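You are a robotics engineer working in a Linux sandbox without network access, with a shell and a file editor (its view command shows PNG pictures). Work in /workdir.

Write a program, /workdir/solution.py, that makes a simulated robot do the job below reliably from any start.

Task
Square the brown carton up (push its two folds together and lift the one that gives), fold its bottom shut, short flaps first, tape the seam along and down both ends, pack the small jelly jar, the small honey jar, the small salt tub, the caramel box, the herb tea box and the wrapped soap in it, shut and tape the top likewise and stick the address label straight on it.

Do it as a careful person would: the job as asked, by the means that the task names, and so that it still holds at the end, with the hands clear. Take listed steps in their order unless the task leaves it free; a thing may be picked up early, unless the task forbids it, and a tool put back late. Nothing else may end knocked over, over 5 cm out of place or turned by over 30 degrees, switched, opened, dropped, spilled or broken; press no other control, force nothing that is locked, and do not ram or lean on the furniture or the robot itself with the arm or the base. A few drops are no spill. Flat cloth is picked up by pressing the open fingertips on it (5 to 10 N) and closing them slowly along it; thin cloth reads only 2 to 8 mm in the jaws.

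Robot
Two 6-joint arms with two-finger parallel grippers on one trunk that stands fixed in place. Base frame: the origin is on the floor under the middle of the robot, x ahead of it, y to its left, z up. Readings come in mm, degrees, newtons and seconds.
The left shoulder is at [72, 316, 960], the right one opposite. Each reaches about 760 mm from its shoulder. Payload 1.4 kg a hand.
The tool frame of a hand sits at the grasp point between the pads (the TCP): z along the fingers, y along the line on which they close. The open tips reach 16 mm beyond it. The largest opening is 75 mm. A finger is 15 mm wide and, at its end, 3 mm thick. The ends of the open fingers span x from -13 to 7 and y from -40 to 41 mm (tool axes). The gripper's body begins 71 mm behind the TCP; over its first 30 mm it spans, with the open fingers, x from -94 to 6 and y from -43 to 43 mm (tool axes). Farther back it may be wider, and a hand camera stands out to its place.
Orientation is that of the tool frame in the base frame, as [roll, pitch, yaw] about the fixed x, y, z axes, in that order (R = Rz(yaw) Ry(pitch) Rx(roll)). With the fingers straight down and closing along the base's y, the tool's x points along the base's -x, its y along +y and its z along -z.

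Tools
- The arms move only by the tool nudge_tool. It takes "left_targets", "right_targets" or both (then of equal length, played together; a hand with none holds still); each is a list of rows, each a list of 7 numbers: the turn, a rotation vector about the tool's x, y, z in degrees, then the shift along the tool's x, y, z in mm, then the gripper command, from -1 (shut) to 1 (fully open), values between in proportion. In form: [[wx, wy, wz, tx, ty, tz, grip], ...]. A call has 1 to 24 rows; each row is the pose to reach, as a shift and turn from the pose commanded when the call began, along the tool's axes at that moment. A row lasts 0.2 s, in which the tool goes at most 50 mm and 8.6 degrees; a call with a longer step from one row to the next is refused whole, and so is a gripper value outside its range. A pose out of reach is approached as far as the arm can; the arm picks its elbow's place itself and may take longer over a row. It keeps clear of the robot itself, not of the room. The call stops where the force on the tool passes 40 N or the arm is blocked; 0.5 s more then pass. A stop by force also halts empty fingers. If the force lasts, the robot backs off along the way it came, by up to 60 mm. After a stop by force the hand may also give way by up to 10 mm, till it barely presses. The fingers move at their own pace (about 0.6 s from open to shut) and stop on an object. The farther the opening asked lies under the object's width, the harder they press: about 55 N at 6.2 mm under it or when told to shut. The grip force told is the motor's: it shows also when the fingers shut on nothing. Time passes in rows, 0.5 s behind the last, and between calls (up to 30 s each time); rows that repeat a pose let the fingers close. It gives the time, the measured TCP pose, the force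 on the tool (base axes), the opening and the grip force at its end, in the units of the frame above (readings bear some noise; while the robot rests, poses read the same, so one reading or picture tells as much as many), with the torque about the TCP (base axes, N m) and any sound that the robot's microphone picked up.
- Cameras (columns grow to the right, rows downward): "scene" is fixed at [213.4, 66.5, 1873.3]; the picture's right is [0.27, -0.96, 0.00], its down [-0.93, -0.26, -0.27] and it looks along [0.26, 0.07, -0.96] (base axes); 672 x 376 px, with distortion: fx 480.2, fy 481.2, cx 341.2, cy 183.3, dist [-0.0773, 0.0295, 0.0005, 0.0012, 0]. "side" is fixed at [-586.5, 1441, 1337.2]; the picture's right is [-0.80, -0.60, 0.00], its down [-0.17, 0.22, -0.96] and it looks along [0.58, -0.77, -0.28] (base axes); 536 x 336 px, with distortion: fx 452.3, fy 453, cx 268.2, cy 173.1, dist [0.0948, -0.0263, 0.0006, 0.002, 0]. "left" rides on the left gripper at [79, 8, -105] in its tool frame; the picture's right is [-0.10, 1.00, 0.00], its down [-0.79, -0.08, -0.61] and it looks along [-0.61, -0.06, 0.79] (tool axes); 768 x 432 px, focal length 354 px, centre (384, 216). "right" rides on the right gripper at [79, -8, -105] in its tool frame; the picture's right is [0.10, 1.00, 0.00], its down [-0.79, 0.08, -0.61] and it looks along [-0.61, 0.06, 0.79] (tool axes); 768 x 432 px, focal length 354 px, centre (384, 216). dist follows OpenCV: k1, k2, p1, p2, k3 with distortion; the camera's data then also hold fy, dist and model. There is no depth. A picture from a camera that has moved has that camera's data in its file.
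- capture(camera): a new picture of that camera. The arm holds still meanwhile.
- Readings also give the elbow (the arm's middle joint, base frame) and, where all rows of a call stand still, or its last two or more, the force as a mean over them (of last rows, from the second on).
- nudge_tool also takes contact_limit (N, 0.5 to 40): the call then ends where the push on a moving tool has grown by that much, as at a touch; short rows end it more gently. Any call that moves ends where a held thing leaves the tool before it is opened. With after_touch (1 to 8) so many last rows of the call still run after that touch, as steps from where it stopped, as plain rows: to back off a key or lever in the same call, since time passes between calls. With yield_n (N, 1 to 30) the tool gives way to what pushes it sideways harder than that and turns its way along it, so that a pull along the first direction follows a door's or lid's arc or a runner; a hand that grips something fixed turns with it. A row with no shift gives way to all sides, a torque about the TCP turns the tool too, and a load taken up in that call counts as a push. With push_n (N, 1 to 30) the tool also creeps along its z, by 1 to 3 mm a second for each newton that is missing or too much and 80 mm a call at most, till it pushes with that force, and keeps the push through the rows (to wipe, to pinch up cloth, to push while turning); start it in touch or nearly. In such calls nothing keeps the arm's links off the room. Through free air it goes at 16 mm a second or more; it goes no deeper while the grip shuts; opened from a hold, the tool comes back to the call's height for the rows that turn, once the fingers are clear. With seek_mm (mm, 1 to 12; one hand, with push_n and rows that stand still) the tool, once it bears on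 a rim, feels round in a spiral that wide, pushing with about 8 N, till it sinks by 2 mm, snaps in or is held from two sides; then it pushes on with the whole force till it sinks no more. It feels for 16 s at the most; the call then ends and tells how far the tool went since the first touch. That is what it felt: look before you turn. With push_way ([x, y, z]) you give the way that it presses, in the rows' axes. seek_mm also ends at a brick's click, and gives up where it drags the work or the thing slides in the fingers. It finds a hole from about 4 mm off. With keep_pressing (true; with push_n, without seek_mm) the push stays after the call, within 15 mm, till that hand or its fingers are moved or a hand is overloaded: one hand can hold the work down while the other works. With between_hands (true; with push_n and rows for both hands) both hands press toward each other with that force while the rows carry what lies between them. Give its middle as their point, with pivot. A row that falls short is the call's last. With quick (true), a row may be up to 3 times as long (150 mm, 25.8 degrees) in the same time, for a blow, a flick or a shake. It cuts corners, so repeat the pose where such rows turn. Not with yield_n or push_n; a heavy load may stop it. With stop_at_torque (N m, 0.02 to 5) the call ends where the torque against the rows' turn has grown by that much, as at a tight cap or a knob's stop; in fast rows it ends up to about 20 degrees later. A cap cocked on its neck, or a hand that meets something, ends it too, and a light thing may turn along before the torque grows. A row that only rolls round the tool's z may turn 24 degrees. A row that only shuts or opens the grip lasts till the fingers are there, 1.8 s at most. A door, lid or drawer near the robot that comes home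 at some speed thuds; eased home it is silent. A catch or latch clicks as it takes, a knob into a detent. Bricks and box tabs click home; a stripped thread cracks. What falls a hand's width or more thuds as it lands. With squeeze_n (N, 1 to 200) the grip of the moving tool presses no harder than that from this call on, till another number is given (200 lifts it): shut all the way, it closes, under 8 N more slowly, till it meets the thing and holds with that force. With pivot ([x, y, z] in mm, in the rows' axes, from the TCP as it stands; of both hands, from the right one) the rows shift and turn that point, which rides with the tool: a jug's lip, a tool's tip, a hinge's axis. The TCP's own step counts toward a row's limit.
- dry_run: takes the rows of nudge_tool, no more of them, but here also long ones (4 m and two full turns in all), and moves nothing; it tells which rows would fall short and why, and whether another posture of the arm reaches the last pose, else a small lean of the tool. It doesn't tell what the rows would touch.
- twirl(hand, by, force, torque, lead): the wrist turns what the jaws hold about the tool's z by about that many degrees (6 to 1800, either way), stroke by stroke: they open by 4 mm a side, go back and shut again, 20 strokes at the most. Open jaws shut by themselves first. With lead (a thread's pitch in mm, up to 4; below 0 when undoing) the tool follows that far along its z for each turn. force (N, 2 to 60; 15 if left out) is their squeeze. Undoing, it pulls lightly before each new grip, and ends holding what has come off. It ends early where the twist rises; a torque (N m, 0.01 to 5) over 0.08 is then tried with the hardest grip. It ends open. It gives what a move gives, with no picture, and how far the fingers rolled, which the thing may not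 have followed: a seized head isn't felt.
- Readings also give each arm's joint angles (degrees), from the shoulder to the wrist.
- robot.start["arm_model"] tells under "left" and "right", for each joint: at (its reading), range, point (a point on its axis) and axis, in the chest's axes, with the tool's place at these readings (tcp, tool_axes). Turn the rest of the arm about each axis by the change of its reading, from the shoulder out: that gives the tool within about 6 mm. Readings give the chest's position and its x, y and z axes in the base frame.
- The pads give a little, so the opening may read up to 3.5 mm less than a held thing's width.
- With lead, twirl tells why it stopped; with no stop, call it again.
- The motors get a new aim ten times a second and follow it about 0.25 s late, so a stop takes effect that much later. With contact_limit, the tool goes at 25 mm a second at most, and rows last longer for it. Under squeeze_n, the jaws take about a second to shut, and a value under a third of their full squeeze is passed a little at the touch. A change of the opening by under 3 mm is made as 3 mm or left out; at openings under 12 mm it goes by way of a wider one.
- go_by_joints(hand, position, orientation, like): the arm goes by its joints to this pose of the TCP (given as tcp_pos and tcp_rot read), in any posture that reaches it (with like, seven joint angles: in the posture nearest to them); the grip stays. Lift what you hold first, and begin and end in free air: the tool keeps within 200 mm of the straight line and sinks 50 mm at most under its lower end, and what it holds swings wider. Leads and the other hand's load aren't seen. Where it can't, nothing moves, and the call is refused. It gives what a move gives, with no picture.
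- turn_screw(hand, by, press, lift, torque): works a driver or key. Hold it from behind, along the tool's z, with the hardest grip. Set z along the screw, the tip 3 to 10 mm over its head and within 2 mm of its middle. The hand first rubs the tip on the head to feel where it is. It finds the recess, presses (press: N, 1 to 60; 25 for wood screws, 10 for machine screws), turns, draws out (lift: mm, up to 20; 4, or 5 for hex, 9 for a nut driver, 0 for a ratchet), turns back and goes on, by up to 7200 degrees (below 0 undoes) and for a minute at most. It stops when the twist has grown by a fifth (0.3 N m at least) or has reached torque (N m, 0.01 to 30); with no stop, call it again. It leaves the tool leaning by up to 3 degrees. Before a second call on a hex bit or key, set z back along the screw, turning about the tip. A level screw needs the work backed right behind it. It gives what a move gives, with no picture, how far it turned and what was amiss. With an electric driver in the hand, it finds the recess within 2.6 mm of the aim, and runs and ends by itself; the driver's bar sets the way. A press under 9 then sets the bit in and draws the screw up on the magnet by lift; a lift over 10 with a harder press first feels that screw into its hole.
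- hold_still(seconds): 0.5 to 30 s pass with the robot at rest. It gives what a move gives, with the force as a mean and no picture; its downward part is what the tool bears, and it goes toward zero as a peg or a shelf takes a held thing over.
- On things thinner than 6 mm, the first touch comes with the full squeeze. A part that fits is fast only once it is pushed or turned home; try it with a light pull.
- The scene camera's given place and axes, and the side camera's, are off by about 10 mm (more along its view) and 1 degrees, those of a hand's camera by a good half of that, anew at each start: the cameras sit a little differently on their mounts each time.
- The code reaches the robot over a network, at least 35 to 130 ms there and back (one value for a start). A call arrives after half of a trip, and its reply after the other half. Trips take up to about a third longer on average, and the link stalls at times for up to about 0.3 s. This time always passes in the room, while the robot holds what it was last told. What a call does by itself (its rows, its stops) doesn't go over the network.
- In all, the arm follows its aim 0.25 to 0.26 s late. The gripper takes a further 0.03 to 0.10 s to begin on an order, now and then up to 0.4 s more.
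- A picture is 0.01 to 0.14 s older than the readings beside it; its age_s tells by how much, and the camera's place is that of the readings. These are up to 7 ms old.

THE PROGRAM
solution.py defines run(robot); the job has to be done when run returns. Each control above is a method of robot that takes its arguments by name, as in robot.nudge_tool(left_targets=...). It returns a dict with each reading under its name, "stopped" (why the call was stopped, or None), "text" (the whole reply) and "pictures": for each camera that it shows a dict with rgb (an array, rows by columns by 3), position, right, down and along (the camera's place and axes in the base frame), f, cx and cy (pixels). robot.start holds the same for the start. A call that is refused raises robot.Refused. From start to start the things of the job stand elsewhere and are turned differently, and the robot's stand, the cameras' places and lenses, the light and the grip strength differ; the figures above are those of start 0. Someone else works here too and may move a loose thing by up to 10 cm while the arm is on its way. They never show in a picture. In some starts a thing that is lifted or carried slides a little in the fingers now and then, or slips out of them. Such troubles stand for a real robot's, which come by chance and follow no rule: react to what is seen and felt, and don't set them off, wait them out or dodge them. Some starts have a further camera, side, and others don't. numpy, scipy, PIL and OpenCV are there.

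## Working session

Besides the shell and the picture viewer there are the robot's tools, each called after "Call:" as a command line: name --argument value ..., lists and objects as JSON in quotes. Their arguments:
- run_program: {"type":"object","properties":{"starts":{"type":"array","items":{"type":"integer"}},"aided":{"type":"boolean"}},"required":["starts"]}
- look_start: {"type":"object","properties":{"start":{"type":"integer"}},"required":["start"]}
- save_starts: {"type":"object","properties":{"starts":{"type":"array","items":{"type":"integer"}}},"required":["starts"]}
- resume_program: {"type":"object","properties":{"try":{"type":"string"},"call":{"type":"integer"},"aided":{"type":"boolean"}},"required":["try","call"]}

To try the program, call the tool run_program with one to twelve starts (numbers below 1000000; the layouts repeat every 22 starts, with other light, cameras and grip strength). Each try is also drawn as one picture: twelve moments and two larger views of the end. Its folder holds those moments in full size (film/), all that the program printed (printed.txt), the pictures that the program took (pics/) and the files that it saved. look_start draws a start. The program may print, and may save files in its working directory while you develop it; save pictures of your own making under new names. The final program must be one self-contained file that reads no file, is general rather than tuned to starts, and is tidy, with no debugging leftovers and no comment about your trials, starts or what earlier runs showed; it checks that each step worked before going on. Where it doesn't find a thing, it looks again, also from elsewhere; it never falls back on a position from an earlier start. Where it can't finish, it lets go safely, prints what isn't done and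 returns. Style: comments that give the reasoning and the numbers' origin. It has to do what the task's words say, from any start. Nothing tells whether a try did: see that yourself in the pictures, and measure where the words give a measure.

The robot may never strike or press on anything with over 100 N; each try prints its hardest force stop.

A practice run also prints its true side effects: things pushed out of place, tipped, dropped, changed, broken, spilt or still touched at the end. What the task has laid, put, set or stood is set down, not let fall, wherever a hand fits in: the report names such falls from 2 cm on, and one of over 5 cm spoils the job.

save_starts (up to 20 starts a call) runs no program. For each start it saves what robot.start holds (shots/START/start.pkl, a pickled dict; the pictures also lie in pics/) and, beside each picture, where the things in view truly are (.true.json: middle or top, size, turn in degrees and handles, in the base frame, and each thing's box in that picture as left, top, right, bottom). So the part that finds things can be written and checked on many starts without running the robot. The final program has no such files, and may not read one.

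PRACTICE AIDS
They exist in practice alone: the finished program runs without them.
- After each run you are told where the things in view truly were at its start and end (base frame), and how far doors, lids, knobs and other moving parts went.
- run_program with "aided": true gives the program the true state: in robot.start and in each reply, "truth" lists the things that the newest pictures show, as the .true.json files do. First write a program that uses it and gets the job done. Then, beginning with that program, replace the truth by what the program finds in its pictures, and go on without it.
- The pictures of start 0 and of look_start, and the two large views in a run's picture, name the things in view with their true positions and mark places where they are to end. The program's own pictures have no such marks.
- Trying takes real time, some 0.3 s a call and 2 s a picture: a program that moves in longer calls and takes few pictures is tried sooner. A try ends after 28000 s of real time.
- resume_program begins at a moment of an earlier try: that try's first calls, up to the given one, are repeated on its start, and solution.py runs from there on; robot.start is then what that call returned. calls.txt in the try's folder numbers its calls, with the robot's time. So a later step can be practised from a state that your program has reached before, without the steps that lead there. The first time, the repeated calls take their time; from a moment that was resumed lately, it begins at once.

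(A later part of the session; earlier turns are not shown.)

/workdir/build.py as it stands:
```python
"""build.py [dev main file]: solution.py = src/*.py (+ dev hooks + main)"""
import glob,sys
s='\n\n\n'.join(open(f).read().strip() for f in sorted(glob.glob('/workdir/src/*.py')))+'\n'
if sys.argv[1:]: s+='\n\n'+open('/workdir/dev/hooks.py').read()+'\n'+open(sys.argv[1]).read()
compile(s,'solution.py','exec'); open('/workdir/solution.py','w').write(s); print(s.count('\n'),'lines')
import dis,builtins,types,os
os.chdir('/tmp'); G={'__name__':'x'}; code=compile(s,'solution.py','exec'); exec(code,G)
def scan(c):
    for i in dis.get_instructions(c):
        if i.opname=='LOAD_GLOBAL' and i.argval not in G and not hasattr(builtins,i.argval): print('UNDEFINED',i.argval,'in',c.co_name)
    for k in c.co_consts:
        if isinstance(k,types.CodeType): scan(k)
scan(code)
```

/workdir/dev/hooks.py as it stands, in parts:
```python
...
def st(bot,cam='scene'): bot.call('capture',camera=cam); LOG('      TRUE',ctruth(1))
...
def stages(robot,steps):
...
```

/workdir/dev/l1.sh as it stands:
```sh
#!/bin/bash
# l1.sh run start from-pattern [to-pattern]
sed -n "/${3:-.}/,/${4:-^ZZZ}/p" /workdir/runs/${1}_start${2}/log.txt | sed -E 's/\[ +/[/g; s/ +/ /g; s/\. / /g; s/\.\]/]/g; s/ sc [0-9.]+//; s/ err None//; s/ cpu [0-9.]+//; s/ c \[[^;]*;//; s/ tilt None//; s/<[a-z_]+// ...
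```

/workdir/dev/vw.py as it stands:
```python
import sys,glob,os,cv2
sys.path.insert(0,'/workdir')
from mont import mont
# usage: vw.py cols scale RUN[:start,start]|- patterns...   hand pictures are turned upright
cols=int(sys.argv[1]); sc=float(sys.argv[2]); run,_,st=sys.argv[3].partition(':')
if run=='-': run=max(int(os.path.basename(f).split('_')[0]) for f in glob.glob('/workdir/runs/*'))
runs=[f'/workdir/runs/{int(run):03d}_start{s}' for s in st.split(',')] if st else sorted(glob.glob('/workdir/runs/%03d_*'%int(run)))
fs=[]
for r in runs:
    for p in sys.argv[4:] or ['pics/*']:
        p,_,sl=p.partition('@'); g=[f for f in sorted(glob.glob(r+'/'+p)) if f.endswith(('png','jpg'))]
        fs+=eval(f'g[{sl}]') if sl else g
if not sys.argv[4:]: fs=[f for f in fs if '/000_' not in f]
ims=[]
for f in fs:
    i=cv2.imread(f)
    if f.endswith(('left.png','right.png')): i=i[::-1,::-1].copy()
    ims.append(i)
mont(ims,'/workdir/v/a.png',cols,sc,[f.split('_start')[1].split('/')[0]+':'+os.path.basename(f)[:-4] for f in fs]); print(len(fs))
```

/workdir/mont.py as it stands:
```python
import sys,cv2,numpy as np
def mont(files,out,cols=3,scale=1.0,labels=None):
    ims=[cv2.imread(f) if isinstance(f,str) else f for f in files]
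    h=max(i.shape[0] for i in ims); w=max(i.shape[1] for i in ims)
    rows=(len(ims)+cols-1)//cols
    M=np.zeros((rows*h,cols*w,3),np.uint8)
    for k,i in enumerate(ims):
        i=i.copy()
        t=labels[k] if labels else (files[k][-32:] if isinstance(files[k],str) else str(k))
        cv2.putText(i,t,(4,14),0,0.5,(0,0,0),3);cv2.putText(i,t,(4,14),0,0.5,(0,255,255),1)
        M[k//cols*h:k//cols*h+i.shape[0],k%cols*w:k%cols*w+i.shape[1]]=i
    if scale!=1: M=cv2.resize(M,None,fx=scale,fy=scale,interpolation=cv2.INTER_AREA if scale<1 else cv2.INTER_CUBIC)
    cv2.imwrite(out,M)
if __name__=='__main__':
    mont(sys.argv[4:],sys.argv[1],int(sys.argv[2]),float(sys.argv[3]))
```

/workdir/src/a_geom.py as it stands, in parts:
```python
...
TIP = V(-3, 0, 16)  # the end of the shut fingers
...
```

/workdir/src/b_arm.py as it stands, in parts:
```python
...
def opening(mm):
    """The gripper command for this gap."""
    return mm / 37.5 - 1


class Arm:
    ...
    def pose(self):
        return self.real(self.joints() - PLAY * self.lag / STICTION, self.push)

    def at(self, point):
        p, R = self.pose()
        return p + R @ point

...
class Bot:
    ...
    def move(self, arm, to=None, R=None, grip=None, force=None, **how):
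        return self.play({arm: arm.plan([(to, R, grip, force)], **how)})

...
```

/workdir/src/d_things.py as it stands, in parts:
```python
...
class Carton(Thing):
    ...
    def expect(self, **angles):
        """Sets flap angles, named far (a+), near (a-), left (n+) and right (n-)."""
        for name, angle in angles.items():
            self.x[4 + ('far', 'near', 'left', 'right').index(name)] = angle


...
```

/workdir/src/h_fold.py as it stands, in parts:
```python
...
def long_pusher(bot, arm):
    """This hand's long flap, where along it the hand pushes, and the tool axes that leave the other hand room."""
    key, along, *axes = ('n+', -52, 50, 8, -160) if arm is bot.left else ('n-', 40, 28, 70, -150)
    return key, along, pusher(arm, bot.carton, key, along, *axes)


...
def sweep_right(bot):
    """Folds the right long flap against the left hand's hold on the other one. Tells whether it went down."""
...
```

View /workdir/v/a.png

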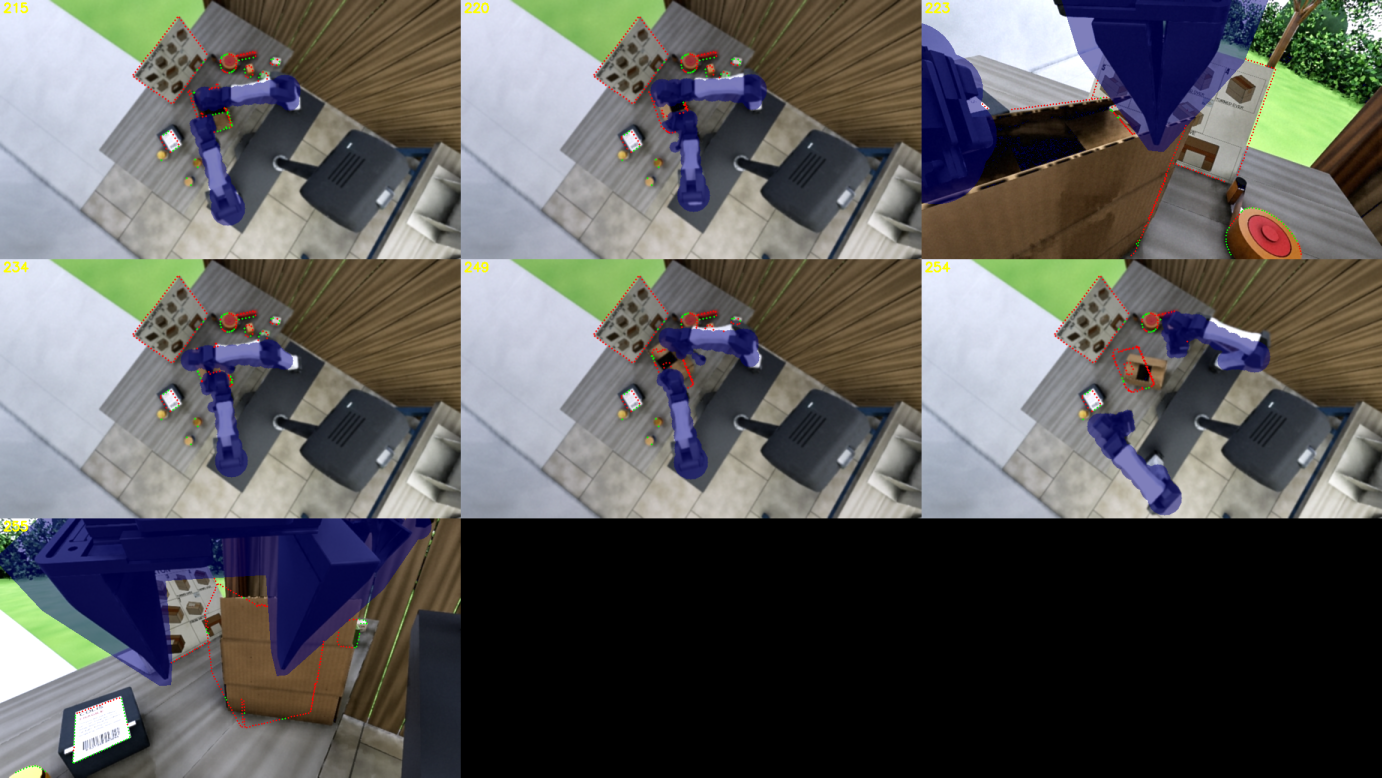

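```bash
cd /workdir; grep CKPT runs/102_start12/log.txt; cat > dev/x1.py <<'E'
def s_long(bot):
    L, R, carton = bot.left, bot.right, bot.carton
    st(bot,'left')
    sweep_right(bot)
    carton.expect(right=92, left=30)
    bot.move(R, R.at(TIP), long_pusher(bot, R)[2], force=-10 * Z, point=TIP)
    bot.move(L, *L.pose(), force=0 * X, rows=3)
    st(bot,'left')
    bot.move(L, grip=opening(25))
    st(bot,'left')
    for d in (10,15,20,25):
        bot.move(L, L.aim[0] - L.aim[1][:, 2] * d)
        st(bot,'left')
    st(bot)
DSTEPS=[('long',s_long)]
def run(robot): stages(robot,DSTEPS)
E
python3 build.py dev/x1.py; cat src/b_arm.py
```

```text
CKPT survey call 0 t 0
CKPT open call 32 t 33
CKPT stand call 118 t 183
CKPT fold call 150 t 216
CKPT long call 199 t 258
2988 lines
# =====================================================================================
# Driving the arms. The joints are springs around their command, so a push is made by
# commanding the deflection that it needs, and is felt as the deflection that is left.
# =====================================================================================
STIFFNESS = V(80, 80, 80, 10, 10, 10)  # N m per radian
STICTION = V(.25, .6, .55, .42, .42, .42)  # degrees that a joint stops short of its command
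PLAY = V(.1, .07, .03, .05, .06, .06)  # degrees that a link trails its motor

# An arm's error against its readings: joint offsets, flex (degrees per N m), the shift and
# the tilt of its foot, the shift and the turn of its camera. Usual values and their spread:
OFFSET, FLEX, FOOT, TILT, CAM_SHIFT, CAM_TURN = (slice(0, 6), slice(6, 12), slice(12, 15), slice(15, 17),
                                                 slice(17, 20), slice(20, 23))
USUAL_ERROR = np.r_[0, -.5, .5, 0, 0, 0, [.08] * 3, [.65] * 3, 0, 0, 1, 0, -.8, [0] * 6]
ERROR_SPREAD = np.r_[.8, 1, 1, 2.3, 2, 2, [.04] * 3, [.3] * 3, 3, 3, 2, .3, .3, [5] * 3, [.5] * 3]


def opening(mm):
    """The gripper command for this gap."""
    return mm / 37.5 - 1


class Arm:
    def __init__(self, bot, name):
        self.bot, self.name, self.side = bot, name, -1 if name == 'left' else 1
        self.usual, self.spread = USUAL_ERROR.copy(), ERROR_SPREAD.copy()
        self.error = self.usual.copy()
        # The readings are true to some mm with the hand upright over the middle of its work.
        self.home_q = inverse(self.side, V(450, -200 * self.side, 780), tool())[0]
        self.home_torque = own_weight(self.side, self.home_q)
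        self.load = None  # the weight in hand (N) and its middle in tool axes
        self.held = None  # balls that cover the thing in hand
        self.grip, self.push, self.lag = 1.0, None, np.zeros(6)
        self.recalibrate()
        self.resync()

    @property
    def gap(self):
        return self.bot.reading[self.name + '_finger_gap']

    @property
    def pushing(self):
        return 0 * X if self.push is None else self.push[0]

    def joints(self):
        """The motors' angles, from the pose reading, which has the finer steps."""
        r = self.bot.reading
        R = Rotation.from_euler('xyz', r[self.name + '_tcp_rot'], degrees=True).as_matrix()
        return inverse(self.side, V(*r[self.name + '_tcp_pos']), R)[0]

    def foot(self, error):
        """The tilt and the shift that take the ideal arm to the real one."""
        T = rv(np.r_[error[TILT], 0])
        bent = self.home_q + error[OFFSET] + error[FLEX] * self.home_torque
        return T, forward(self.side, self.home_q)[0] + error[FOOT] - T @ forward(self.side, bent)[0]

    def recalibrate(self):
        self.tilt, self.shift = self.foot(self.error)
        self.bias = self.error[OFFSET] + self.error[FLEX] * self.home_torque

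    def resync(self):
        """After a stop, the controller's command is where the arm stands, give or take the friction."""
        q = self.joints()
        self.push, self.trim, self.lag, self.adrift = None, 0 * X, np.zeros(6), True
        self.command, self.goal, self.aim = q + self.deflection(q, None), q, self.pose()

    def burden(self, q, push):
        """Joint torques from the load in hand and from the push (force, point) being made."""
        torque = np.zeros(6)
        if self.load:
            torque -= lever(self.side, q, self.load[1]) @ Z * self.load[0]
        if push is not None:
            torque -= lever(self.side, q, push[1]) @ push[0]
        return torque

    def deflection(self, q, push):
        return -np.degrees(self.burden(q, push) / STIFFNESS)

    def torque(self, q, push=None):
        return own_weight(self.side, q) + self.burden(q, push)

    def real(self, q, push=None):
        """The true pose at these motor angles."""
        p, R, _ = forward(self.side, q + self.error[OFFSET] + self.error[FLEX] * self.torque(q, push))
        return self.tilt @ p + self.shift, self.tilt @ R

    def pose(self):
        return self.real(self.joints() - PLAY * self.lag / STICTION, self.push)

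    def at(self, point):
        p, R = self.pose()
        return p + R @ point

    def reach(self, p, R):
        """Motor angles for true poses, without the change of flex, and their margin to the limits."""
        q, margin = inverse(self.side, (p - self.shift) @ self.tilt, self.tilt.T @ R)
        q = q - self.bias
        return q, np.minimum(margin, np.minimum(q - Q_LO, Q_HI - q).min(-1))

    def motors(self, p, R, push=None):
        q, margin = self.reach(p, R)
        return q - self.error[FLEX] * (self.torque(q, push) - self.home_torque), margin

    def reaching(self, R, *places, point=0 * X):
        """These tool axes, leant outward as little as gives the joints 6 degrees to spare at all the places."""
        axis = np.cross(places[0] - base(self.side), Z)
        return max((rot(axis, lean) @ R for lean in range(0, 50, 3)),
                   key=lambda A: min(6, *(self.reach(p - A @ point, A)[1] for p in places)))

    def balls(self, q=None, gap=None):
        q = self.goal if q is None else q
        middles, radii = arm_balls(self.side, q + self.bias, (self.grip + 1) * 37.5 if gap is None else gap, self.held)
        return middles @ self.tilt.T + self.shift, radii

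    def detours(self, q):
        """q itself, and postures near it with the hand drawn up, back or out."""
        p, R, _ = forward(self.side, q)
        out = unit((p - base(self.side)) * LEVEL)
        aside = np.cross(out, Z) * self.side
        found = [q]
        for d in (Z * 50, Z * 100, Z * 170, -R[:, 2] * 50, -R[:, 2] * 100, Z * 90 - out * 70, Z * 150 - out * 120,
                  Z * 110 + aside * 110):
            x = q
            for _ in range(4):  # damped least squares, in which a degree counts as 1.2 mm
                axes, origins, p1, R1 = joint_axes(self.side, x)
                M = np.c_[np.radians(np.cross(axes, p1 - origins)), axes * 1.2]
                x = x + np.linalg.solve(M @ M.T + 0.5 * np.eye(6), M @ np.r_[p + d - p1, rotvec(R @ R1.T) * 1.2])
                x = np.clip(x, np.maximum(Q_LO + 6, V(-180, -180, 40, -180, -180, -180)), Q_HI - 6)
            found.append(x)
        return np.array(found)

    def felt(self, point=TIP):
        """The force that the hand exerts at this point of the tool."""
        q = self.joints()
        torque = np.radians(self.command - q - self.deflection(q, None)) * STIFFNESS
        trust = 1 / (np.radians(STICTION) * STIFFNESS)
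        return np.linalg.lstsq(lever(self.side, q, point) * trust[:, None], torque * trust, rcond=None)[0]

    def steer(self, way, point=TIP, most=15, rows=1, rolling=False, slack=0):
        """Rows to a waypoint as a stiff arm would go: the push is put right by what it has lacked so far.

        When rolling, that is done only across the waypoint's own push. Friction leaves errors of some mm,
        which are not worth a hard push where the arm is stiff: hence the slack, in mm per N.
        """
        to, R, grip, force = way
        force = self.pushing - self.trim if force is None else force
        across = np.eye(3) - rolling * np.outer(force, force) / (force @ force + 1e-6)
        M = lever(self.side, self.joints(), point)
        give = 1000 * M.T @ (M / STIFFNESS[:, None]) + slack * np.eye(3)
        error = across @ (self.aim[0] + self.aim[1] @ point - self.at(point))
        push = force + across @ (self.trim + np.linalg.solve(give, error))
        push = push * min(1, most / (norm(push) + 1e-6))
        return [(*row[:4], push - force) for row in self.plan([(to, R, grip, push)], point, rows=rows)]

    def plan(self, ways, point=0 * X, step=44, turn=7.8, rows=None, by_joints=False):
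        """Rows along waypoints (where `point` of the tool goes, tool axes, grip, push there).

        What a waypoint leaves out, or gives as None, stays as it was.
        """
        (p0, R0), grip, push, out = self.aim, self.grip, self.push, []
        for way in ways:
            to, R, new_grip, force = (*way, None, None, None)[:4]
            R = R0 if R is None else R
            start = p0 + R0 @ point
            to = start if to is None else to
            p, spin = to - R @ point, rotvec(R0.T @ R)
            grip = grip if new_grip is None else new_grip
            before = 0 * X if push is None else push[0]
            push = push if force is None else (force, point if point.any() else TIP)
            (qa, _), (qb, margin) = self.motors(p0, R0), self.motors(p, R)
            if margin < -8:
                raise Failed(f'the {self.name} hand cannot reach {to.round()}')
            count = rows or max(1, int(np.ceil(max(norm(to - start) / step, norm(p - p0) / step, norm(spin) / turn,
                                                   abs(qb - qa).max() / turn * by_joints))))
            for t in np.arange(1, count + 1) / count:
                now = None if push is None else (before + (push[0] - before) * t, push[1])
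                Rt = R0 @ rv(spin * t)
                q = qa + (qb - qa) * t if by_joints else self.motors(start + (to - start) * t - Rt @ point, Rt, now)[0]
                out.append((q, grip, now, (p, R), 0 * X))
            p0, R0 = p, R
        return out


class Bot:
    def __init__(self, robot):
        self.robot, self.reading = robot, robot.start
        self.left, self.right = self.arms = Arm(self, 'left'), Arm(self, 'right')
        self.scene_error, self.greys = np.zeros(6), {}
        self.heard = ''
        # The plate that carries both shoulders; the controller refuses to come near it.
        self.room = [block((42, 0, 872), (130, 430, 30))]
        self.things, self.gun_home, self.shut = [], None, False

    def other(self, arm):
        return self.right if arm is self.left else self.left

    def call(self, name, **arguments):
        reply = getattr(self.robot, name)(**arguments)
        if 'left_tcp_pos' in reply:
            self.reading = reply
        self.heard += ' '.join(line for line in reply['text'].split('\n') if 'heard' in line)
        return reply

    def look(self, arm=None):
        """A new picture from this hand, or from the scene camera."""
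        name = arm.name if arm else 'scene'
        return View(self.call('capture', camera=name)['pictures'][name], self, arm)

    def play(self, plans, **options):
        """Plays the arms' rows together. Tells whether they ran to their end."""
        count = max(map(len, plans.values()))
        commands = {}
        for arm, plan in plans.items():
            commands[arm] = []
            for q, grip, push, aim, trim in plan + plan[-1:] * (count - len(plan)):
                arm.lag = np.clip(arm.lag + q - arm.goal, -STICTION, STICTION)
                command = np.clip(q + arm.deflection(q, push) + arm.lag * (1 + PLAY / STICTION), Q_LO + 1.5, Q_HI - 1.5)
                command[2] = max(command[2], FORE_BEND + 16)
                commands[arm].append((command, grip))
                arm.goal, arm.grip, arm.push, arm.aim, arm.trim = q, grip, push, aim, trim
        rows, last = {arm: [] for arm in plans}, {arm: arm.command for arm in plans}
        for i in range(count):
            parts = 1  # a row may go 50 mm and 8.6 degrees
            for arm in plans:
                p, R, _ = forward(arm.side, np.array([last[arm], commands[arm][i][0]]))
                parts = max(parts, int(np.ceil(max(norm(p[1] - p[0]) / 46, norm(rotvec(R[0].T @ R[1])) / 8))))
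            for arm in plans:
                q, grip = commands[arm][i]
                rows[arm] += [(last[arm] + (q - last[arm]) * j / parts, grip) for j in range(1, parts + 1)]
                last[arm] = q
        return all(self.send({arm: part[i:i + 24] for arm, part in rows.items()}, options)
                   for i in range(0, len(rows[arm]), 24))

    def send(self, rows, options):
        """One call of rows (joint command, grip). Where it ends early, the arms take up from where they are."""
        targets, paths = {}, {}
        for arm, part in rows.items():
            paths[arm] = np.array([arm.command] + [q for q, _ in part])
            p, R, _ = forward(arm.side, paths[arm])
            targets[arm.name + '_targets'] = np.c_[rotvec(R[0].T @ R[1:]), (p[1:] - p[0]) @ R[0], [g for _, g in part]].tolist()
            arm.command = paths[arm][-1]
        reply = self.call('nudge_tool', **targets, **options)
        short = {arm: re.search(r'row (\d+).*?short by ([\d.]+) mm', str(text)) for arm in rows
                 for key, text in reply.items() if key.startswith(arm.name) and 'out of reach' in key}
        if not reply['stopped'] and not short:
            return True
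        last = [int(match[1]) for match in short.values() if match and not reply['stopped']]
        for arm, path in paths.items():
            arm.resync()
            if last:  # the row that fell short was the last one, and its command stays
                before, after = path[min(last) - 1:min(last) + 1]
                step = norm(forward(arm.side, after)[0] - forward(arm.side, before)[0])
                arm.command = after + (before - after) * min(1, float(short[arm][2]) / (step + 0.1) if short.get(arm) else 0)
        return False

    def anchor(self, arm):
        """Rows are relative, and a stop leaves their origin in doubt. A move by joints is absolute and settles it."""
        p, R, _ = forward(arm.side, arm.command)
        try:
            self.call('go_by_joints', hand=arm.name, position=p.tolist(), like=list(self.reading[arm.name + '_joint angles']),
                      orientation=Rotation.from_matrix(R).as_euler('xyz', degrees=True).tolist())
            arm.adrift = False
        except self.robot.Refused:
            pass

    def move(self, arm, to=None, R=None, grip=None, force=None, **how):
        return self.play({arm: arm.plan([(to, R, grip, force)], **how)})

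    def move_both(self, left, right, **how):
        """Both hands go to their waypoints in step."""
        ways = dict(zip(self.arms, (left, right)))
        how.setdefault('rows', max(len(arm.plan([way], **how)) for arm, way in ways.items()))
        return self.play({arm: arm.plan([way], **how) for arm, way in ways.items()})

    def creep(self, arm, ways, point=TIP, answer=None, **how):
        """Steers through waypoints, one call each. answer(push) gives the other arm's rows."""
        for way in ways:
            rows = arm.steer(way, point, **how)
            self.play({arm: rows, self.other(arm): answer(rows[-1][2][0])} if answer else {arm: rows})

    def obstacles(self, *spared):
        return self.room + [b for t in self.things if t not in spared and t.x is not None for b in t.blocks()]

    def clearance(self, arm, q, gap, blocks, touching=False, other=None):
        """How near the arm comes to anything at q[..., 6]. The finger ends may be meant to touch."""
        middles, radii = arm.balls(q, gap)
        d = middles[..., 2] - TABLE
        for box in blocks:
            d = np.minimum(d, block_distance(middles, box))
        if touching:
            d[..., FINGER_ENDS] = 99
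        for middle, radius in zip(*(other or self.other(arm).balls())):
            d = np.minimum(d, norm(middles - middle) - radius - 10)
        return (d - radii).min(-1)

    def rate(self, arm, tcps, Rs, gap, blocks, room=20, touching=True, other=None, weight=1):
        """Merit of hand poses [choice, step]: their clearance up to `room` mm and their margin up to 15 degrees."""
        q, margin = arm.reach(tcps, np.broadcast_to(Rs, tcps.shape + (3,)))
        merit = np.minimum(margin.min(-1), 15) - 100 * (margin.min(-1) < 2)
        within = merit > -50
        merit[within] += weight * np.minimum(self.clearance(arm, q[within], gap, blocks, touching, other).min(-1), room)
        return merit

    def route(self, arm, to, R, grip=None, point=0 * X, spared=()):
        """Rows to a pose, by way of the two detours that keep best clear of everything (30 mm if they can)."""
        grip = arm.grip if grip is None else grip
        gap, blocks = (max(grip, arm.grip) + 1) * 37.5, self.obstacles(*spared)
        goal, margin = arm.reach(to - R @ point, R)
        if margin < -5:
            raise Failed(f'the {arm.name} hand cannot reach {to.round()}')

        def cost(qa, qb, count):
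            q = qa[..., None, :] + (qb - qa)[..., None, :] * np.linspace(0, 1, count)[:, None]
            p, Rs, _ = forward(arm.side, q)
            turn = np.arccos(np.clip(((Rs[..., 1:, :, :] * Rs[..., :-1, :, :]).sum((-1, -2)) - 1) / 2, -1, 1))
            rows = np.maximum(norm(np.diff(p, axis=-2)) / 44, np.degrees(turn) / 7.8).sum(-1)
            near = np.maximum(0, 30 - self.clearance(arm, q, gap, blocks))
            return rows * (1 + (near ** 2 / 60 + 3 * np.maximum(0, near - 24)).mean(-1)) + 0.3 * (rows > 0.01)

        outs, ins = arm.detours(arm.reach(*arm.aim)[0]), arm.detours(goal)
        total = cost(outs[0], outs, 5)[:, None] + cost(outs[:, None], ins[None], 12) + cost(ins, goal, 5)
        i, j = np.unravel_index(total.argmin(), total.shape)
        ways = [arm.real(q) for q in [outs[i]] * bool(i) + [ins[j]] * bool(j)] + [(to - R @ point, R)]
        return arm.plan([(*way, grip, 0 * X) for way in ways], by_joints=True)

    def go(self, arm, to, R, grip=None, **how):
        """Goes to a pose in free air."""
        for _ in range(3):
            rows = self.route(arm, to, R, grip, **how)
            if self.play({arm: rows}) or norm(arm.aim[0] - rows[-1][3][0]) < 12:
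                if arm.adrift:
                    self.anchor(arm)
                return
        raise Failed(f'the {arm.name} arm was stopped on its way')
```

Call:
resume_program --try "102_start12" --call 199 --aided true

```text
start 12: the program ran to its end; ended at 277 s after 29 calls; force stops 0; side effects: parcel front bottom is still touched; picture: runs/103_start12/film.png
truly, at the start (base frame, mm): brown carton middle [344.0, 114.0, 722.0], turned -86.0 degrees; small jelly jar middle [409.0, 344.0, 751.0], turned 69.0 degrees; brown carton inside top [300.0, 112.0, 798.0], turned -86.0 degrees; small honey jar middle [318.0, 343.0, 751.0], turned -179.0 degrees; small salt tub middle [325.0, 498.0, 750.0], turned -127.0 degrees; caramel box middle [338.0, -197.0, 750.0], turned 148.0 degrees; herb tea box middle [325.0, -322.0, 752.0], turned 38.0 degrees; wrapped soap middle [316.0, -418.0, 737.0], turned 86.0 degrees; address label middle [634.0, 353.0, 795.0], turned -98.0 degrees; brown carton back bottom flap middle [265.0, -41.0, 731.0], turned to 0.0 degrees (shut 90.0, open 0.0); brown carton back wall middle [354.0, -35.0, 731.0], turned to 178.0 degrees (shut 90.0, open 0.0); brown carton left wall middle [342.0, 149.0, 728.0], turned to 2.0 degrees (shut 90.0, open 0.0); brown carton left bottom flap middle [257.0, 144.0, 728.0], turned to 0.0 degrees (shut 90.0, open 0.0); brown carton front bottom flap middle [256.0, 109.0, 722.0], turned to 0.0 degrees (shut 90.0, open 0.0); brown carton back top flap middle [442.0, -30.0, 731.0], turned to 0.0 degrees (shut 90.0, open 0.0); brown carton left top flap middle [427.0, 155.0, 728.0], turned to 0.0 degrees (shut 90.0, open 0.0)
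truly, at the end (base frame, mm): brown carton middle [425.0, -118.0, 846.0], turned -27.0 degrees; small jelly jar middle [409.0, 344.0, 751.0], turned 69.0 degrees; brown carton inside top [460.0, -50.0, 891.0], turned -27.0 degrees; small honey jar middle [318.0, 343.0, 751.0], turned -179.0 degrees; small salt tub middle [325.0, 498.0, 750.0], turned -127.0 degrees; caramel box middle [396.0, -511.0, 750.0], turned 179.0 degrees; herb tea box middle [325.0, -322.0, 752.0], turned 38.0 degrees; wrapped soap middle [316.0, -418.0, 737.0], turned 86.0 degrees; address label middle [634.0, 353.0, 795.0], turned -98.0 degrees; brown carton front bottom flap middle [442.0, -84.0, 897.0], turned to 90.3 degrees (shut 90.0, open 0.0); brown carton right bottom flap middle [528.0, -84.0, 893.0], turned to 90.0 degrees (shut 90.0, open 0.0); brown carton back bottom flap middle [492.0, 2.0, 932.0], turned to 25.1 degrees (shut 90.0, open 0.0); brown carton left bottom flap middle [396.0, -18.0, 893.0], turned to 90.0 degrees (shut 90.0, open 0.0); brown carton right wall middle [562.0, -102.0, 846.0], turned to 88.0 degrees (shut 90.0, open 0.0); brown carton left wall middle [363.0, 1.0, 846.0], turned to 88.0 degrees (shut 90.0, open 0.0); brown carton back wall middle [500.0, 16.0, 846.0], turned to 92.0 degrees (shut 90.0, open 0.0)
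truly, parts that move: brown carton back bottom flap turns from 90 (shut) to 0 (open) degrees: 0 at the start, -0.8 to 56.5 on the way, 25.1 at the end; brown carton back wall turns from 90 (shut) to 0 (open) degrees: 178 at the start, 45 to 178 on the way, 92 at the end; brown carton left wall turns from 90 (shut) to 0 (open) degrees: 2 at the start, 2 to 135 on the way, 88 at the end; brown carton left bottom flap turns from 90 (shut) to 0 (open) degrees: 0 at the start, -5.3 to 111.7 on the way, 90 at the end; brown carton front bottom flap turns from 90 (shut) to 0 (open) degrees: 0 at the start, -1 to 90.4 on the way, 90.3 at the end; brown carton back top flap turns from 90 (shut) to 0 (open) degrees: 0 at the start, -0.3 to 0.7 on the way, -0.3 at the end; brown carton left top flap turns from 90 (shut) to 0 (open) degrees: 0 at the start, 0 to 0.4 on the way, 0.4 at the end; brown carton front top flap turns from 90 (shut) to 0 (open) degrees: 0 at the start, -0.3 to 4.1 on the way, -0.3 at the end
DONE 277
```

```bash
cd /workdir; dev/l1.sh 103 12 | tail -22 | cut -c1-120; python3 dev/vw.py 3 0.6 103 'pics/*left*@-7:'
```

```text
#208 sweep_right | r [466 -114 953] e[2 -3 5] f[0.9 6 -1.3] g0 | l [454 52 900] e[2 8 0] f[-9.5 3.3 3.3] g5
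#209 sweep_right | r [474 -100 941] e[0 -1 2] f[0.6 5.9 -3.5] g0 | l [454 52 900] e[1 8 0] f[-7.5 0.3 2.2] g5
#210 sweep_right | r [481 -90 927] e[1 2 0] f[0.4 5.2 -5.7] g0 | l [453 52 900] e[1 8 0] f[-3.8 -3 0.1] g5
#211 sweep_right | r [484 -85 914] e[1 3 0] f[-0.3 3.6 -7.6] g0 | l [453 50 900] e[0 7 0] f[0.2 -4.2 -1.8] g5
#212 sweep_right | r [485 -84 904] e[0 4 1] f[-1.2 1.7 -9.7] g0 | l [452 50 900] e[0 6 0] f[2 -3.3 -2.5] g4
#213 sweep_right | r [485 -84 904] e[0 5 5] f[-1.2 -0.1 -14.5] g0 | l [453 51 900] e[1 8 0] f[1.8 -1.3 -2 ] g4
 TRUE cin [473, -51, 891] yaw -35.0; bb=36 fb=90 lb=92 rb=90 bw=93 lw=87 rw=87
#215 s_long | r [485 -86 905] e[0 -3 1] f[-0.1 0.5 -9.4] g0
#216 s_long | l [453 52 900] e[0 1 0] f[-0.1 0.3 0.4] g4
 TRUE cin [473, -51, 891] yaw -35.0; bb=35 fb=90 lb=92 rb=90 bw=93 lw=87 rw=87
#218 s_long | l [456 56 905] e[3 4 5] f[1 -0.8 -1.5] g25
 TRUE cin [472, -53, 891] yaw -35.0; bb=28 fb=90 lb=92 rb=90 bw=93 lw=87 rw=87
#220 s_long | l [452 57 906] e[6 3 0] f[-4.6 -0.1 2.5] g25
 TRUE cin [470, -52, 891] yaw -33.0; bb=28 fb=90 lb=92 rb=90 bw=93 lw=87 rw=87
#222 s_long | l [435 56 907] e[2 0 -7] f[-4.4 0.8 3.1] g25
 TRUE cin [462, -50, 891] yaw -28.0; bb=28 fb=90 lb=90 rb=90 bw=93 lw=87 rw=87
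#224 s_long | l [415 56 923] e[-2 -2 -3] f[-1.5 0.8 1.5] g25
 TRUE cin [460, -50, 891] yaw -27.0; bb=25 fb=90 lb=90 rb=90 bw=92 lw=88 rw=88
#226 s_long | l [398 61 941] e[0 -1 1] f[-2 0.7 1.4] g25
 TRUE cin [460, -50, 891] yaw -27.0; bb=25 fb=90 lb=90 rb=90 bw=92 lw=88 rw=88
 TRUE cin [460, -50, 891] yaw -27.0; bb=25 fb=90 lb=90 rb=90 bw=92 lw=88 rw=88
CKPT end call 228 t 277
7
```

View /workdir/v/a.png

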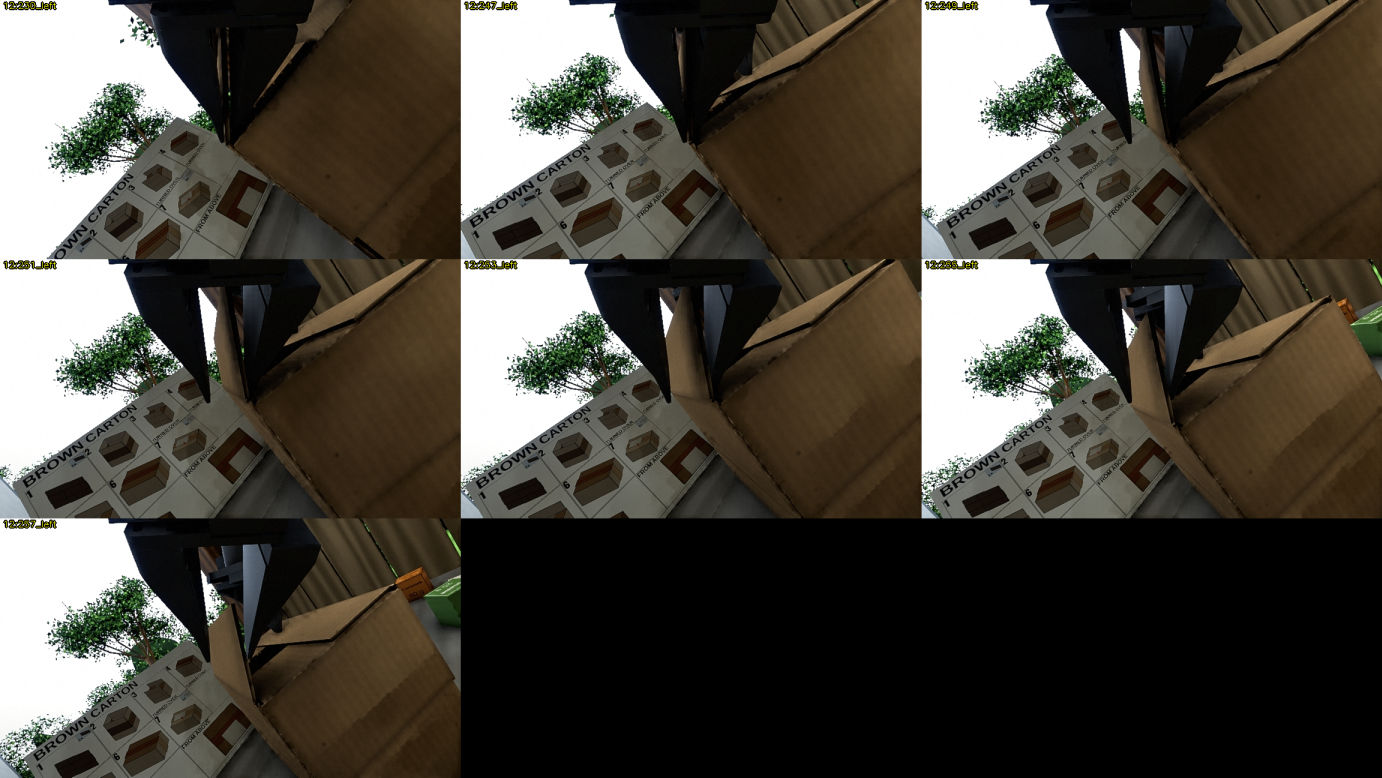

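```bash
cd /workdir; for s in 13; do echo "=== $s"; grep places runs/102_start$s/log.txt; dev/l1.sh 102 $s "CKPT stand" "CKPT seal" | grep -v "^ r " | cut -c1-150; done
```

```text
=== 13
places [495. -35. -90.] [480. -45. -32.] [450. -35. -32.] [500. -55. -32.] [490. -45. -32.] [460.   5. -32.] [ 544. -431.   51.] [ 543.9 -417.4   46.1]
CKPT stand call 137 t 205
#138 go | r [305 -327 986] e[0 0 0] f[0.3 0.1 0.4] g75
#139 go | l [353 160 877] e[-2 0 -2] f[1.1 0.2 -0.3] g45
 saw carton [499 57 -89 92 -1 3 -1 -0] moved 8 sup 0.77/499 cin [449, 49, 798] yaw -88.0; lt=1 bw=88 lw=92
#143 seize_flap | l [362 165 759] e[-2 2 0] f[2.1 -0.3 -1.9] g45
#144 seize_flap | l [395 164 748] e[-1 1 -1] f[4.6 -0.7 -4.4] g45
#145 seize_flap | l [397 164 749] e[1 0 0] f[1.8 -0.3 -1.6] g3
#147 stand | l [334 -12 963] e[0 0 5] f[0.2 0.2 0.3] g3
#148 stand | l [334 -16 961] e[0 -3 16] f[0.8 -1.1 -2.7] g3
#149 stand | l [334 -15 964] e[0 1 3] f[0.4 0 0.5] g3
CKPT fold call 149 t 224
#150 go | r [567 -120 1014] e[-1 -1 0] f[0.1 0.1 -0.2] g0
 saw carton [461 -20 -27 83 -1 1 1 4] moved 19 sup 0.92/168 cin [452, -18, 892] yaw -26.0; bb=-1 lb=1 bw=98 lw=82 rw=82
#153 fold_far | r [584 -89 960] e[-2 0 1] f[0.8 0.1 -1.6] g0
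#154 fold_far | r [574 -78 954] e[1 2 -4] f[-2.2 -0.1 0.7] g0 | l [336 -16 965] e[2 0 4] f[0.3 -0.7 0.1] g3
#155 fold_far | r [559 -73 954] e[0 -2 -3] f[-3.4 0.5 0.4] g0 | l [334 -14 965] e[0 1 4] f[2.2 -1.1 0.2] g3
#156 fold_far | r [545 -65 951] e[1 -4 -1] f[-3.7 0.7 0.9] g0 | l [331 -13 964] e[-2 3 3] f[3.1 -1.7 -0.2] g3
#157 fold_far | r [536 -57 946] e[3 -4 2] f[-3.8 1.6 0.5] g0 | l [331 -13 964] e[-2 3 3] f[3.2 -2.1 -0.2] g3
#158 fold_far | r [531 -49 941] e[8 -3 8] f[-5 2.4 -0.9] g0 | l [331 -13 965] e[-2 3 4] f[3.7 -2.7 -0.5] g3
#159 fold_far | r [526 -44 935] e[10 -2 12] f[-4.6 3.1 -3.5] g0 | l [331 -13 964] e[-2 3 3] f[3.9 -2.8 -0.3] g3
#160 fold_far | r [524 -40 929] e[11 -1 20] f[-3 4 -7.6] g0 CLEAR5 | l [332 -13 964] e[-2 3 3] f[3.8 -3 -0.3] g3
#161 fold_far | r [525 -35 927] e[14 2 30] f[0.5 5.4 -14.9] g0 CLEAR-1 | l [332 -13 963] e[-1 3 2] f[2.8 -3.5 -0.4] g3 CLEAR5
#162 fold_far | r [536 -29 923] e[24 8 39] f[2.3 6.1 -20.2] g0 CLEAR-3 | l [332 -13 962] e[-2 3 1] f[0.9 -4 -0.2] g3 CLEAR-2
#163 fold_far | r [546 -29 917] e[30 11 45] f[2.7 5.3 -22.3] g0 CLEAR-1 | l [332 -12 961] e[-1 4 0] f[1 -3.4 -0.5] g3 CLEAR-3
#164 press_down | r [547 -28 917] e[31 11 45] f[0.1 3.9 -22.3] g0 CLEAR-1
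#165 press_down | r [545 -31 917] e[30 9 45] f[-1.5 3.1 -22.6] g0 CLEAR-0
#166 press_down | r [545 -32 913] e[29 8 41] f[-2.4 2.7 -21.8] g0 CLEAR-0
#167 press_down | r [544 -32 913] e[29 8 42] f[-2.9 2.5 -21.8] g0 CLEAR-0
#168 fold_far | r [574 -81 914] e[0 -1 2] f[0.7 0.3 -1.5] g0 CLEAR2 | l [331 -12 961] e[-2 3 0] f[0.7 -0.7 -0.2] g3 CLEAR-0
#169 go | r [587 -87 1010] e[-1 3 -4] f[0.5 -0.1 -0.9] g0
 saw carton [450 -18 -29 82 -8 -1 1 3] moved 11 sup 0.71/137 cin [449, -20, 891] yaw -29.0; bb=-1 lb=3 rb=37 bw=94 lw=86 rw=86
#172 fold_far | r [571 -88 954] e[-1 2 -4] f[-0.6 -0.4 1.4] g0
#173 fold_far | r [549 -78 947] e[-10 3 -10] f[-1.3 -0.7 1.9] g0 | l [338 -15 962] e[4 1 1] f[0.5 -0.3 -0.1] g3
#174 fold_far | r [535 -68 947] e[-10 2 -9] f[-0.8 -0.5 1.7] g0 | l [337 -15 962] e[4 1 1] f[0.6 -0.1 -0 ] g3
#175 fold_far | r [532 -61 951] e[0 -1 0] f[-0.6 -0.5 1.9] g0 | l [337 -15 962] e[3 1 1] f[0 0.2 0 ] g3
#176 fold_far | r [526 -55 948] e[6 -4 5] f[-1.7 -0.2 1.9] g0 | l [338 -14 962] e[4 2 1] f[-0.2 -0.1 -0.2] g3
#177 fold_far | r [517 -48 938] e[6 -4 5] f[-2.2 0.8 0.4] g0 | l [336 -15 962] e[3 1 1] f[0.8 -0.4 0 ] g3
#178 fold_far | r [513 -44 931] e[8 -4 9] f[-2.1 1.4 -1.6] g0 | l [336 -14 962] e[3 2 1] f[0.8 -0.7 -0 ] g3
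#179 fold_far | r [511 -39 924] e[10 -2 15] f[-0.9 2.3 -5.1] g0 | l [337 -14 962] e[3 2 1] f[0.4 -1.5 -0.5] g3
#180 fold_far | r [517 -35 920] e[17 1 24] f[0.6 3.2 -10.2] g0 | l [337 -14 962] e[3 2 1] f[-0.2 -1.9 -0.2] g3
#181 fold_far | r [504 -35 880] e[4 2 -3] f[-1.1 1.7 -8.2] g0 | l [337 -13 962] e[3 3 1] f[-0.1 -2.6 -0.3] g3
#182 fold_far | r [502 -37 875] e[-1 2 5] f[2.2 2 -11.1] g0 | l [337 -13 962] e[3 3 1] f[1.3 -1.2 -0.2] g3
#183 fold_far | r [547 -54 928] e[-13 26 16] f[5 -1.8 -5.1] g0 | l [353 -22 964] e[19 -6 3] f[-3.5 2.2 0.3] g3
#184 fold_short | l [347 -19 965] e[12 -3 4] f[-2.1 0.8 -0.2] g38
#185 lift | l [342 -19 1014] e[6 -2 2] f[-0.5 1.2 1.4] g38
 glance [450 -18 -29 82 63 -1 1 3] moved 0 sup 0.17/46 cin [498, -52, 891] yaw -31.0; bb=-2 fb=1 rb=45 bw=96 rw=84
#189 bend_near | l [366 93 990] e[1 0 -4] f[0.3 0.1 1.6] g75 | r [560 -82 912] e[0 -1 1] f[0.8 0 -0.9] g0
#190 bend_near | l [370 89 951] e[0 -1 1] f[0.3 0.1 -1.4] g75 | r [556 -82 878] e[-4 -1 -4] f[1.5 0.8 -2.4] g0
#191 bend_near | l [390 74 952] e[9 -6 2] f[0.7 -0.6 -1.6] g75 | r [550 -79 872] e[-10 2 -9] f[0.8 1.2 -3.2] g0
#192 bend_near | l [403 67 949] e[10 -5 1] f[0 -0 -0.9] g75 | r [549 -79 871] e[-10 2 -10] f[0.9 1 -2.9] g0
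#193 bend_near | l [407 63 944] e[1 0 -1] f[-0.2 -0.1 -1.1] g75 | r [552 -80 872] e[-8 2 -9] f[1 0.3 -1.3] g0
#194 bend_near | l [413 59 934] e[-2 3 -3] f[-0.1 -0.2 -1.5] g75 | r [552 -80 872] e[-8 1 -9] f[1.1 0.3 -1.3] g0
#195 bend_near | l [418 53 926] e[-3 2 -1] f[0.6 -0.9 -2.4] g75 | r [552 -80 872] e[-8 1 -9] f[1.1 0.3 -1.3] g0
#196 bend_near | l [420 52 913] e[-5 4 -1] f[0.3 -1 -4.6] g75 | r [552 -80 872] e[-8 1 -9] f[1.1 0.3 -1.3] g0
#197 bend_near | l [422 49 905] e[-5 2 4] f[0.3 -1 -6.7] g75 | r [552 -80 872] e[-8 1 -9] f[1.1 0.3 -1.3] g0
#198 bend_near | l [426 46 898] e[-1 -1 4] f[-0.2 -0.4 -8 ] g75 | r [552 -80 872] e[-8 1 -9] f[1.1 0.3 -1.3] g0
 TRUE cin [514, -63, 891] yaw -30.0; bb=-2 fb=1 lb=15 rb=47 bw=95 lw=85 rw=85
#200 bend_near | l [407 61 944] e[-2 0 -2] f[-0.2 0.6 1.2] g75 | r [519 -50 943] e[0 1 0] f[-1.3 -0.9 1.5] g0 CLEAR-14
#201 press_short | l [398 91 941] e[0 -1 1] f[-0.3 0.9 1.4] g60
 glance [450 -18 -29 82 63 50 1 3] moved 0 sup 0.29/118 cin [524, -70, 891] yaw -30.0; bb=-2 fb=1 lb=1 rb=47 bw=95 lw=85 rw=85
#205 press_short | l [409 87 925] e[-2 1 -3] f[1.8 -1 -1.8] g52 | r [516 -49 939] e[1 -1 -1] f[-0.7 -0.1 1.4] g0
#206 press_short | l [419 80 920] e[1 0 -1] f[1.2 -0.7 -1.1] g52 | r [507 -43 926] e[-1 0 -3] f[-1.2 -0.5 2.4] g0
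#207 press_short | l [420 80 911] e[-1 1 -4] f[1.1 -0.8 -2.2] g52 | r [502 -38 919] e[0 0 1] f[-0.8 -0.3 2 ] g0
#208 press_short | l [416 83 897] e[-7 6 -12] f[0.9 -0.7 -2.7] g52 | r [487 -44 894] e[-12 -8 -12] f[0.5 0.4 -2 ] g0
#209 press_short | l [412 86 889] e[-12 9 -15] f[0.8 -0.8 -2.7] g52 | r [494 -37 889] e[-4 -2 -9] f[0.6 0.5 -1.2] g0
#210 press_short | l [415 83 890] e[-9 7 -9] f[1.2 -1.2 -2.1] g52 | r [498 -35 888] e[0 1 -2] f[0.7 0.3 -1 ] g0
#211 press_short | l [421 78 896] e[-3 2 -5] f[0.2 -0.5 0 ] g52 | r [498 -34 888] e[0 1 -2] f[0.2 -0 -0.2] g0
 TRUE cin [520, -69, 891] yaw -31.0; bb=-2 fb=1 lb=-1 rb=47 lt=1 bw=95 lw=85
#213 fold_short | l [420 78 891] e[-1 1 -4] f[0.2 -0.3 0.3] g52
#214 fold_short | l [383 98 939] e[0 0 2] f[-0.9 0.6 0.4] g52
#215 lift | l [383 99 1006] e[0 0 -2] f[-2.5 1.7 3.4] g52 | r [498 -35 958] e[0 0 -2] f[-2.4 -1.2 3.2] g0
#219 go | l [308 232 987] e[1 -1 0] f[-1.1 0.7 4.4] g75
#220 go | r [306 -232 985] e[-1 1 -1] f[-1.1 -0.3 2.3] g75
 saw carton [529 -69 -31 84 64 48 0 5] moved inf sup 0.82/367 cin [520, -69, 891] yaw -31.0; bb=-2 fb=1 lb=-1 rb=47 lt=1 lw=85
FAILED fold the left hand cannot reach [427 11 994]
```

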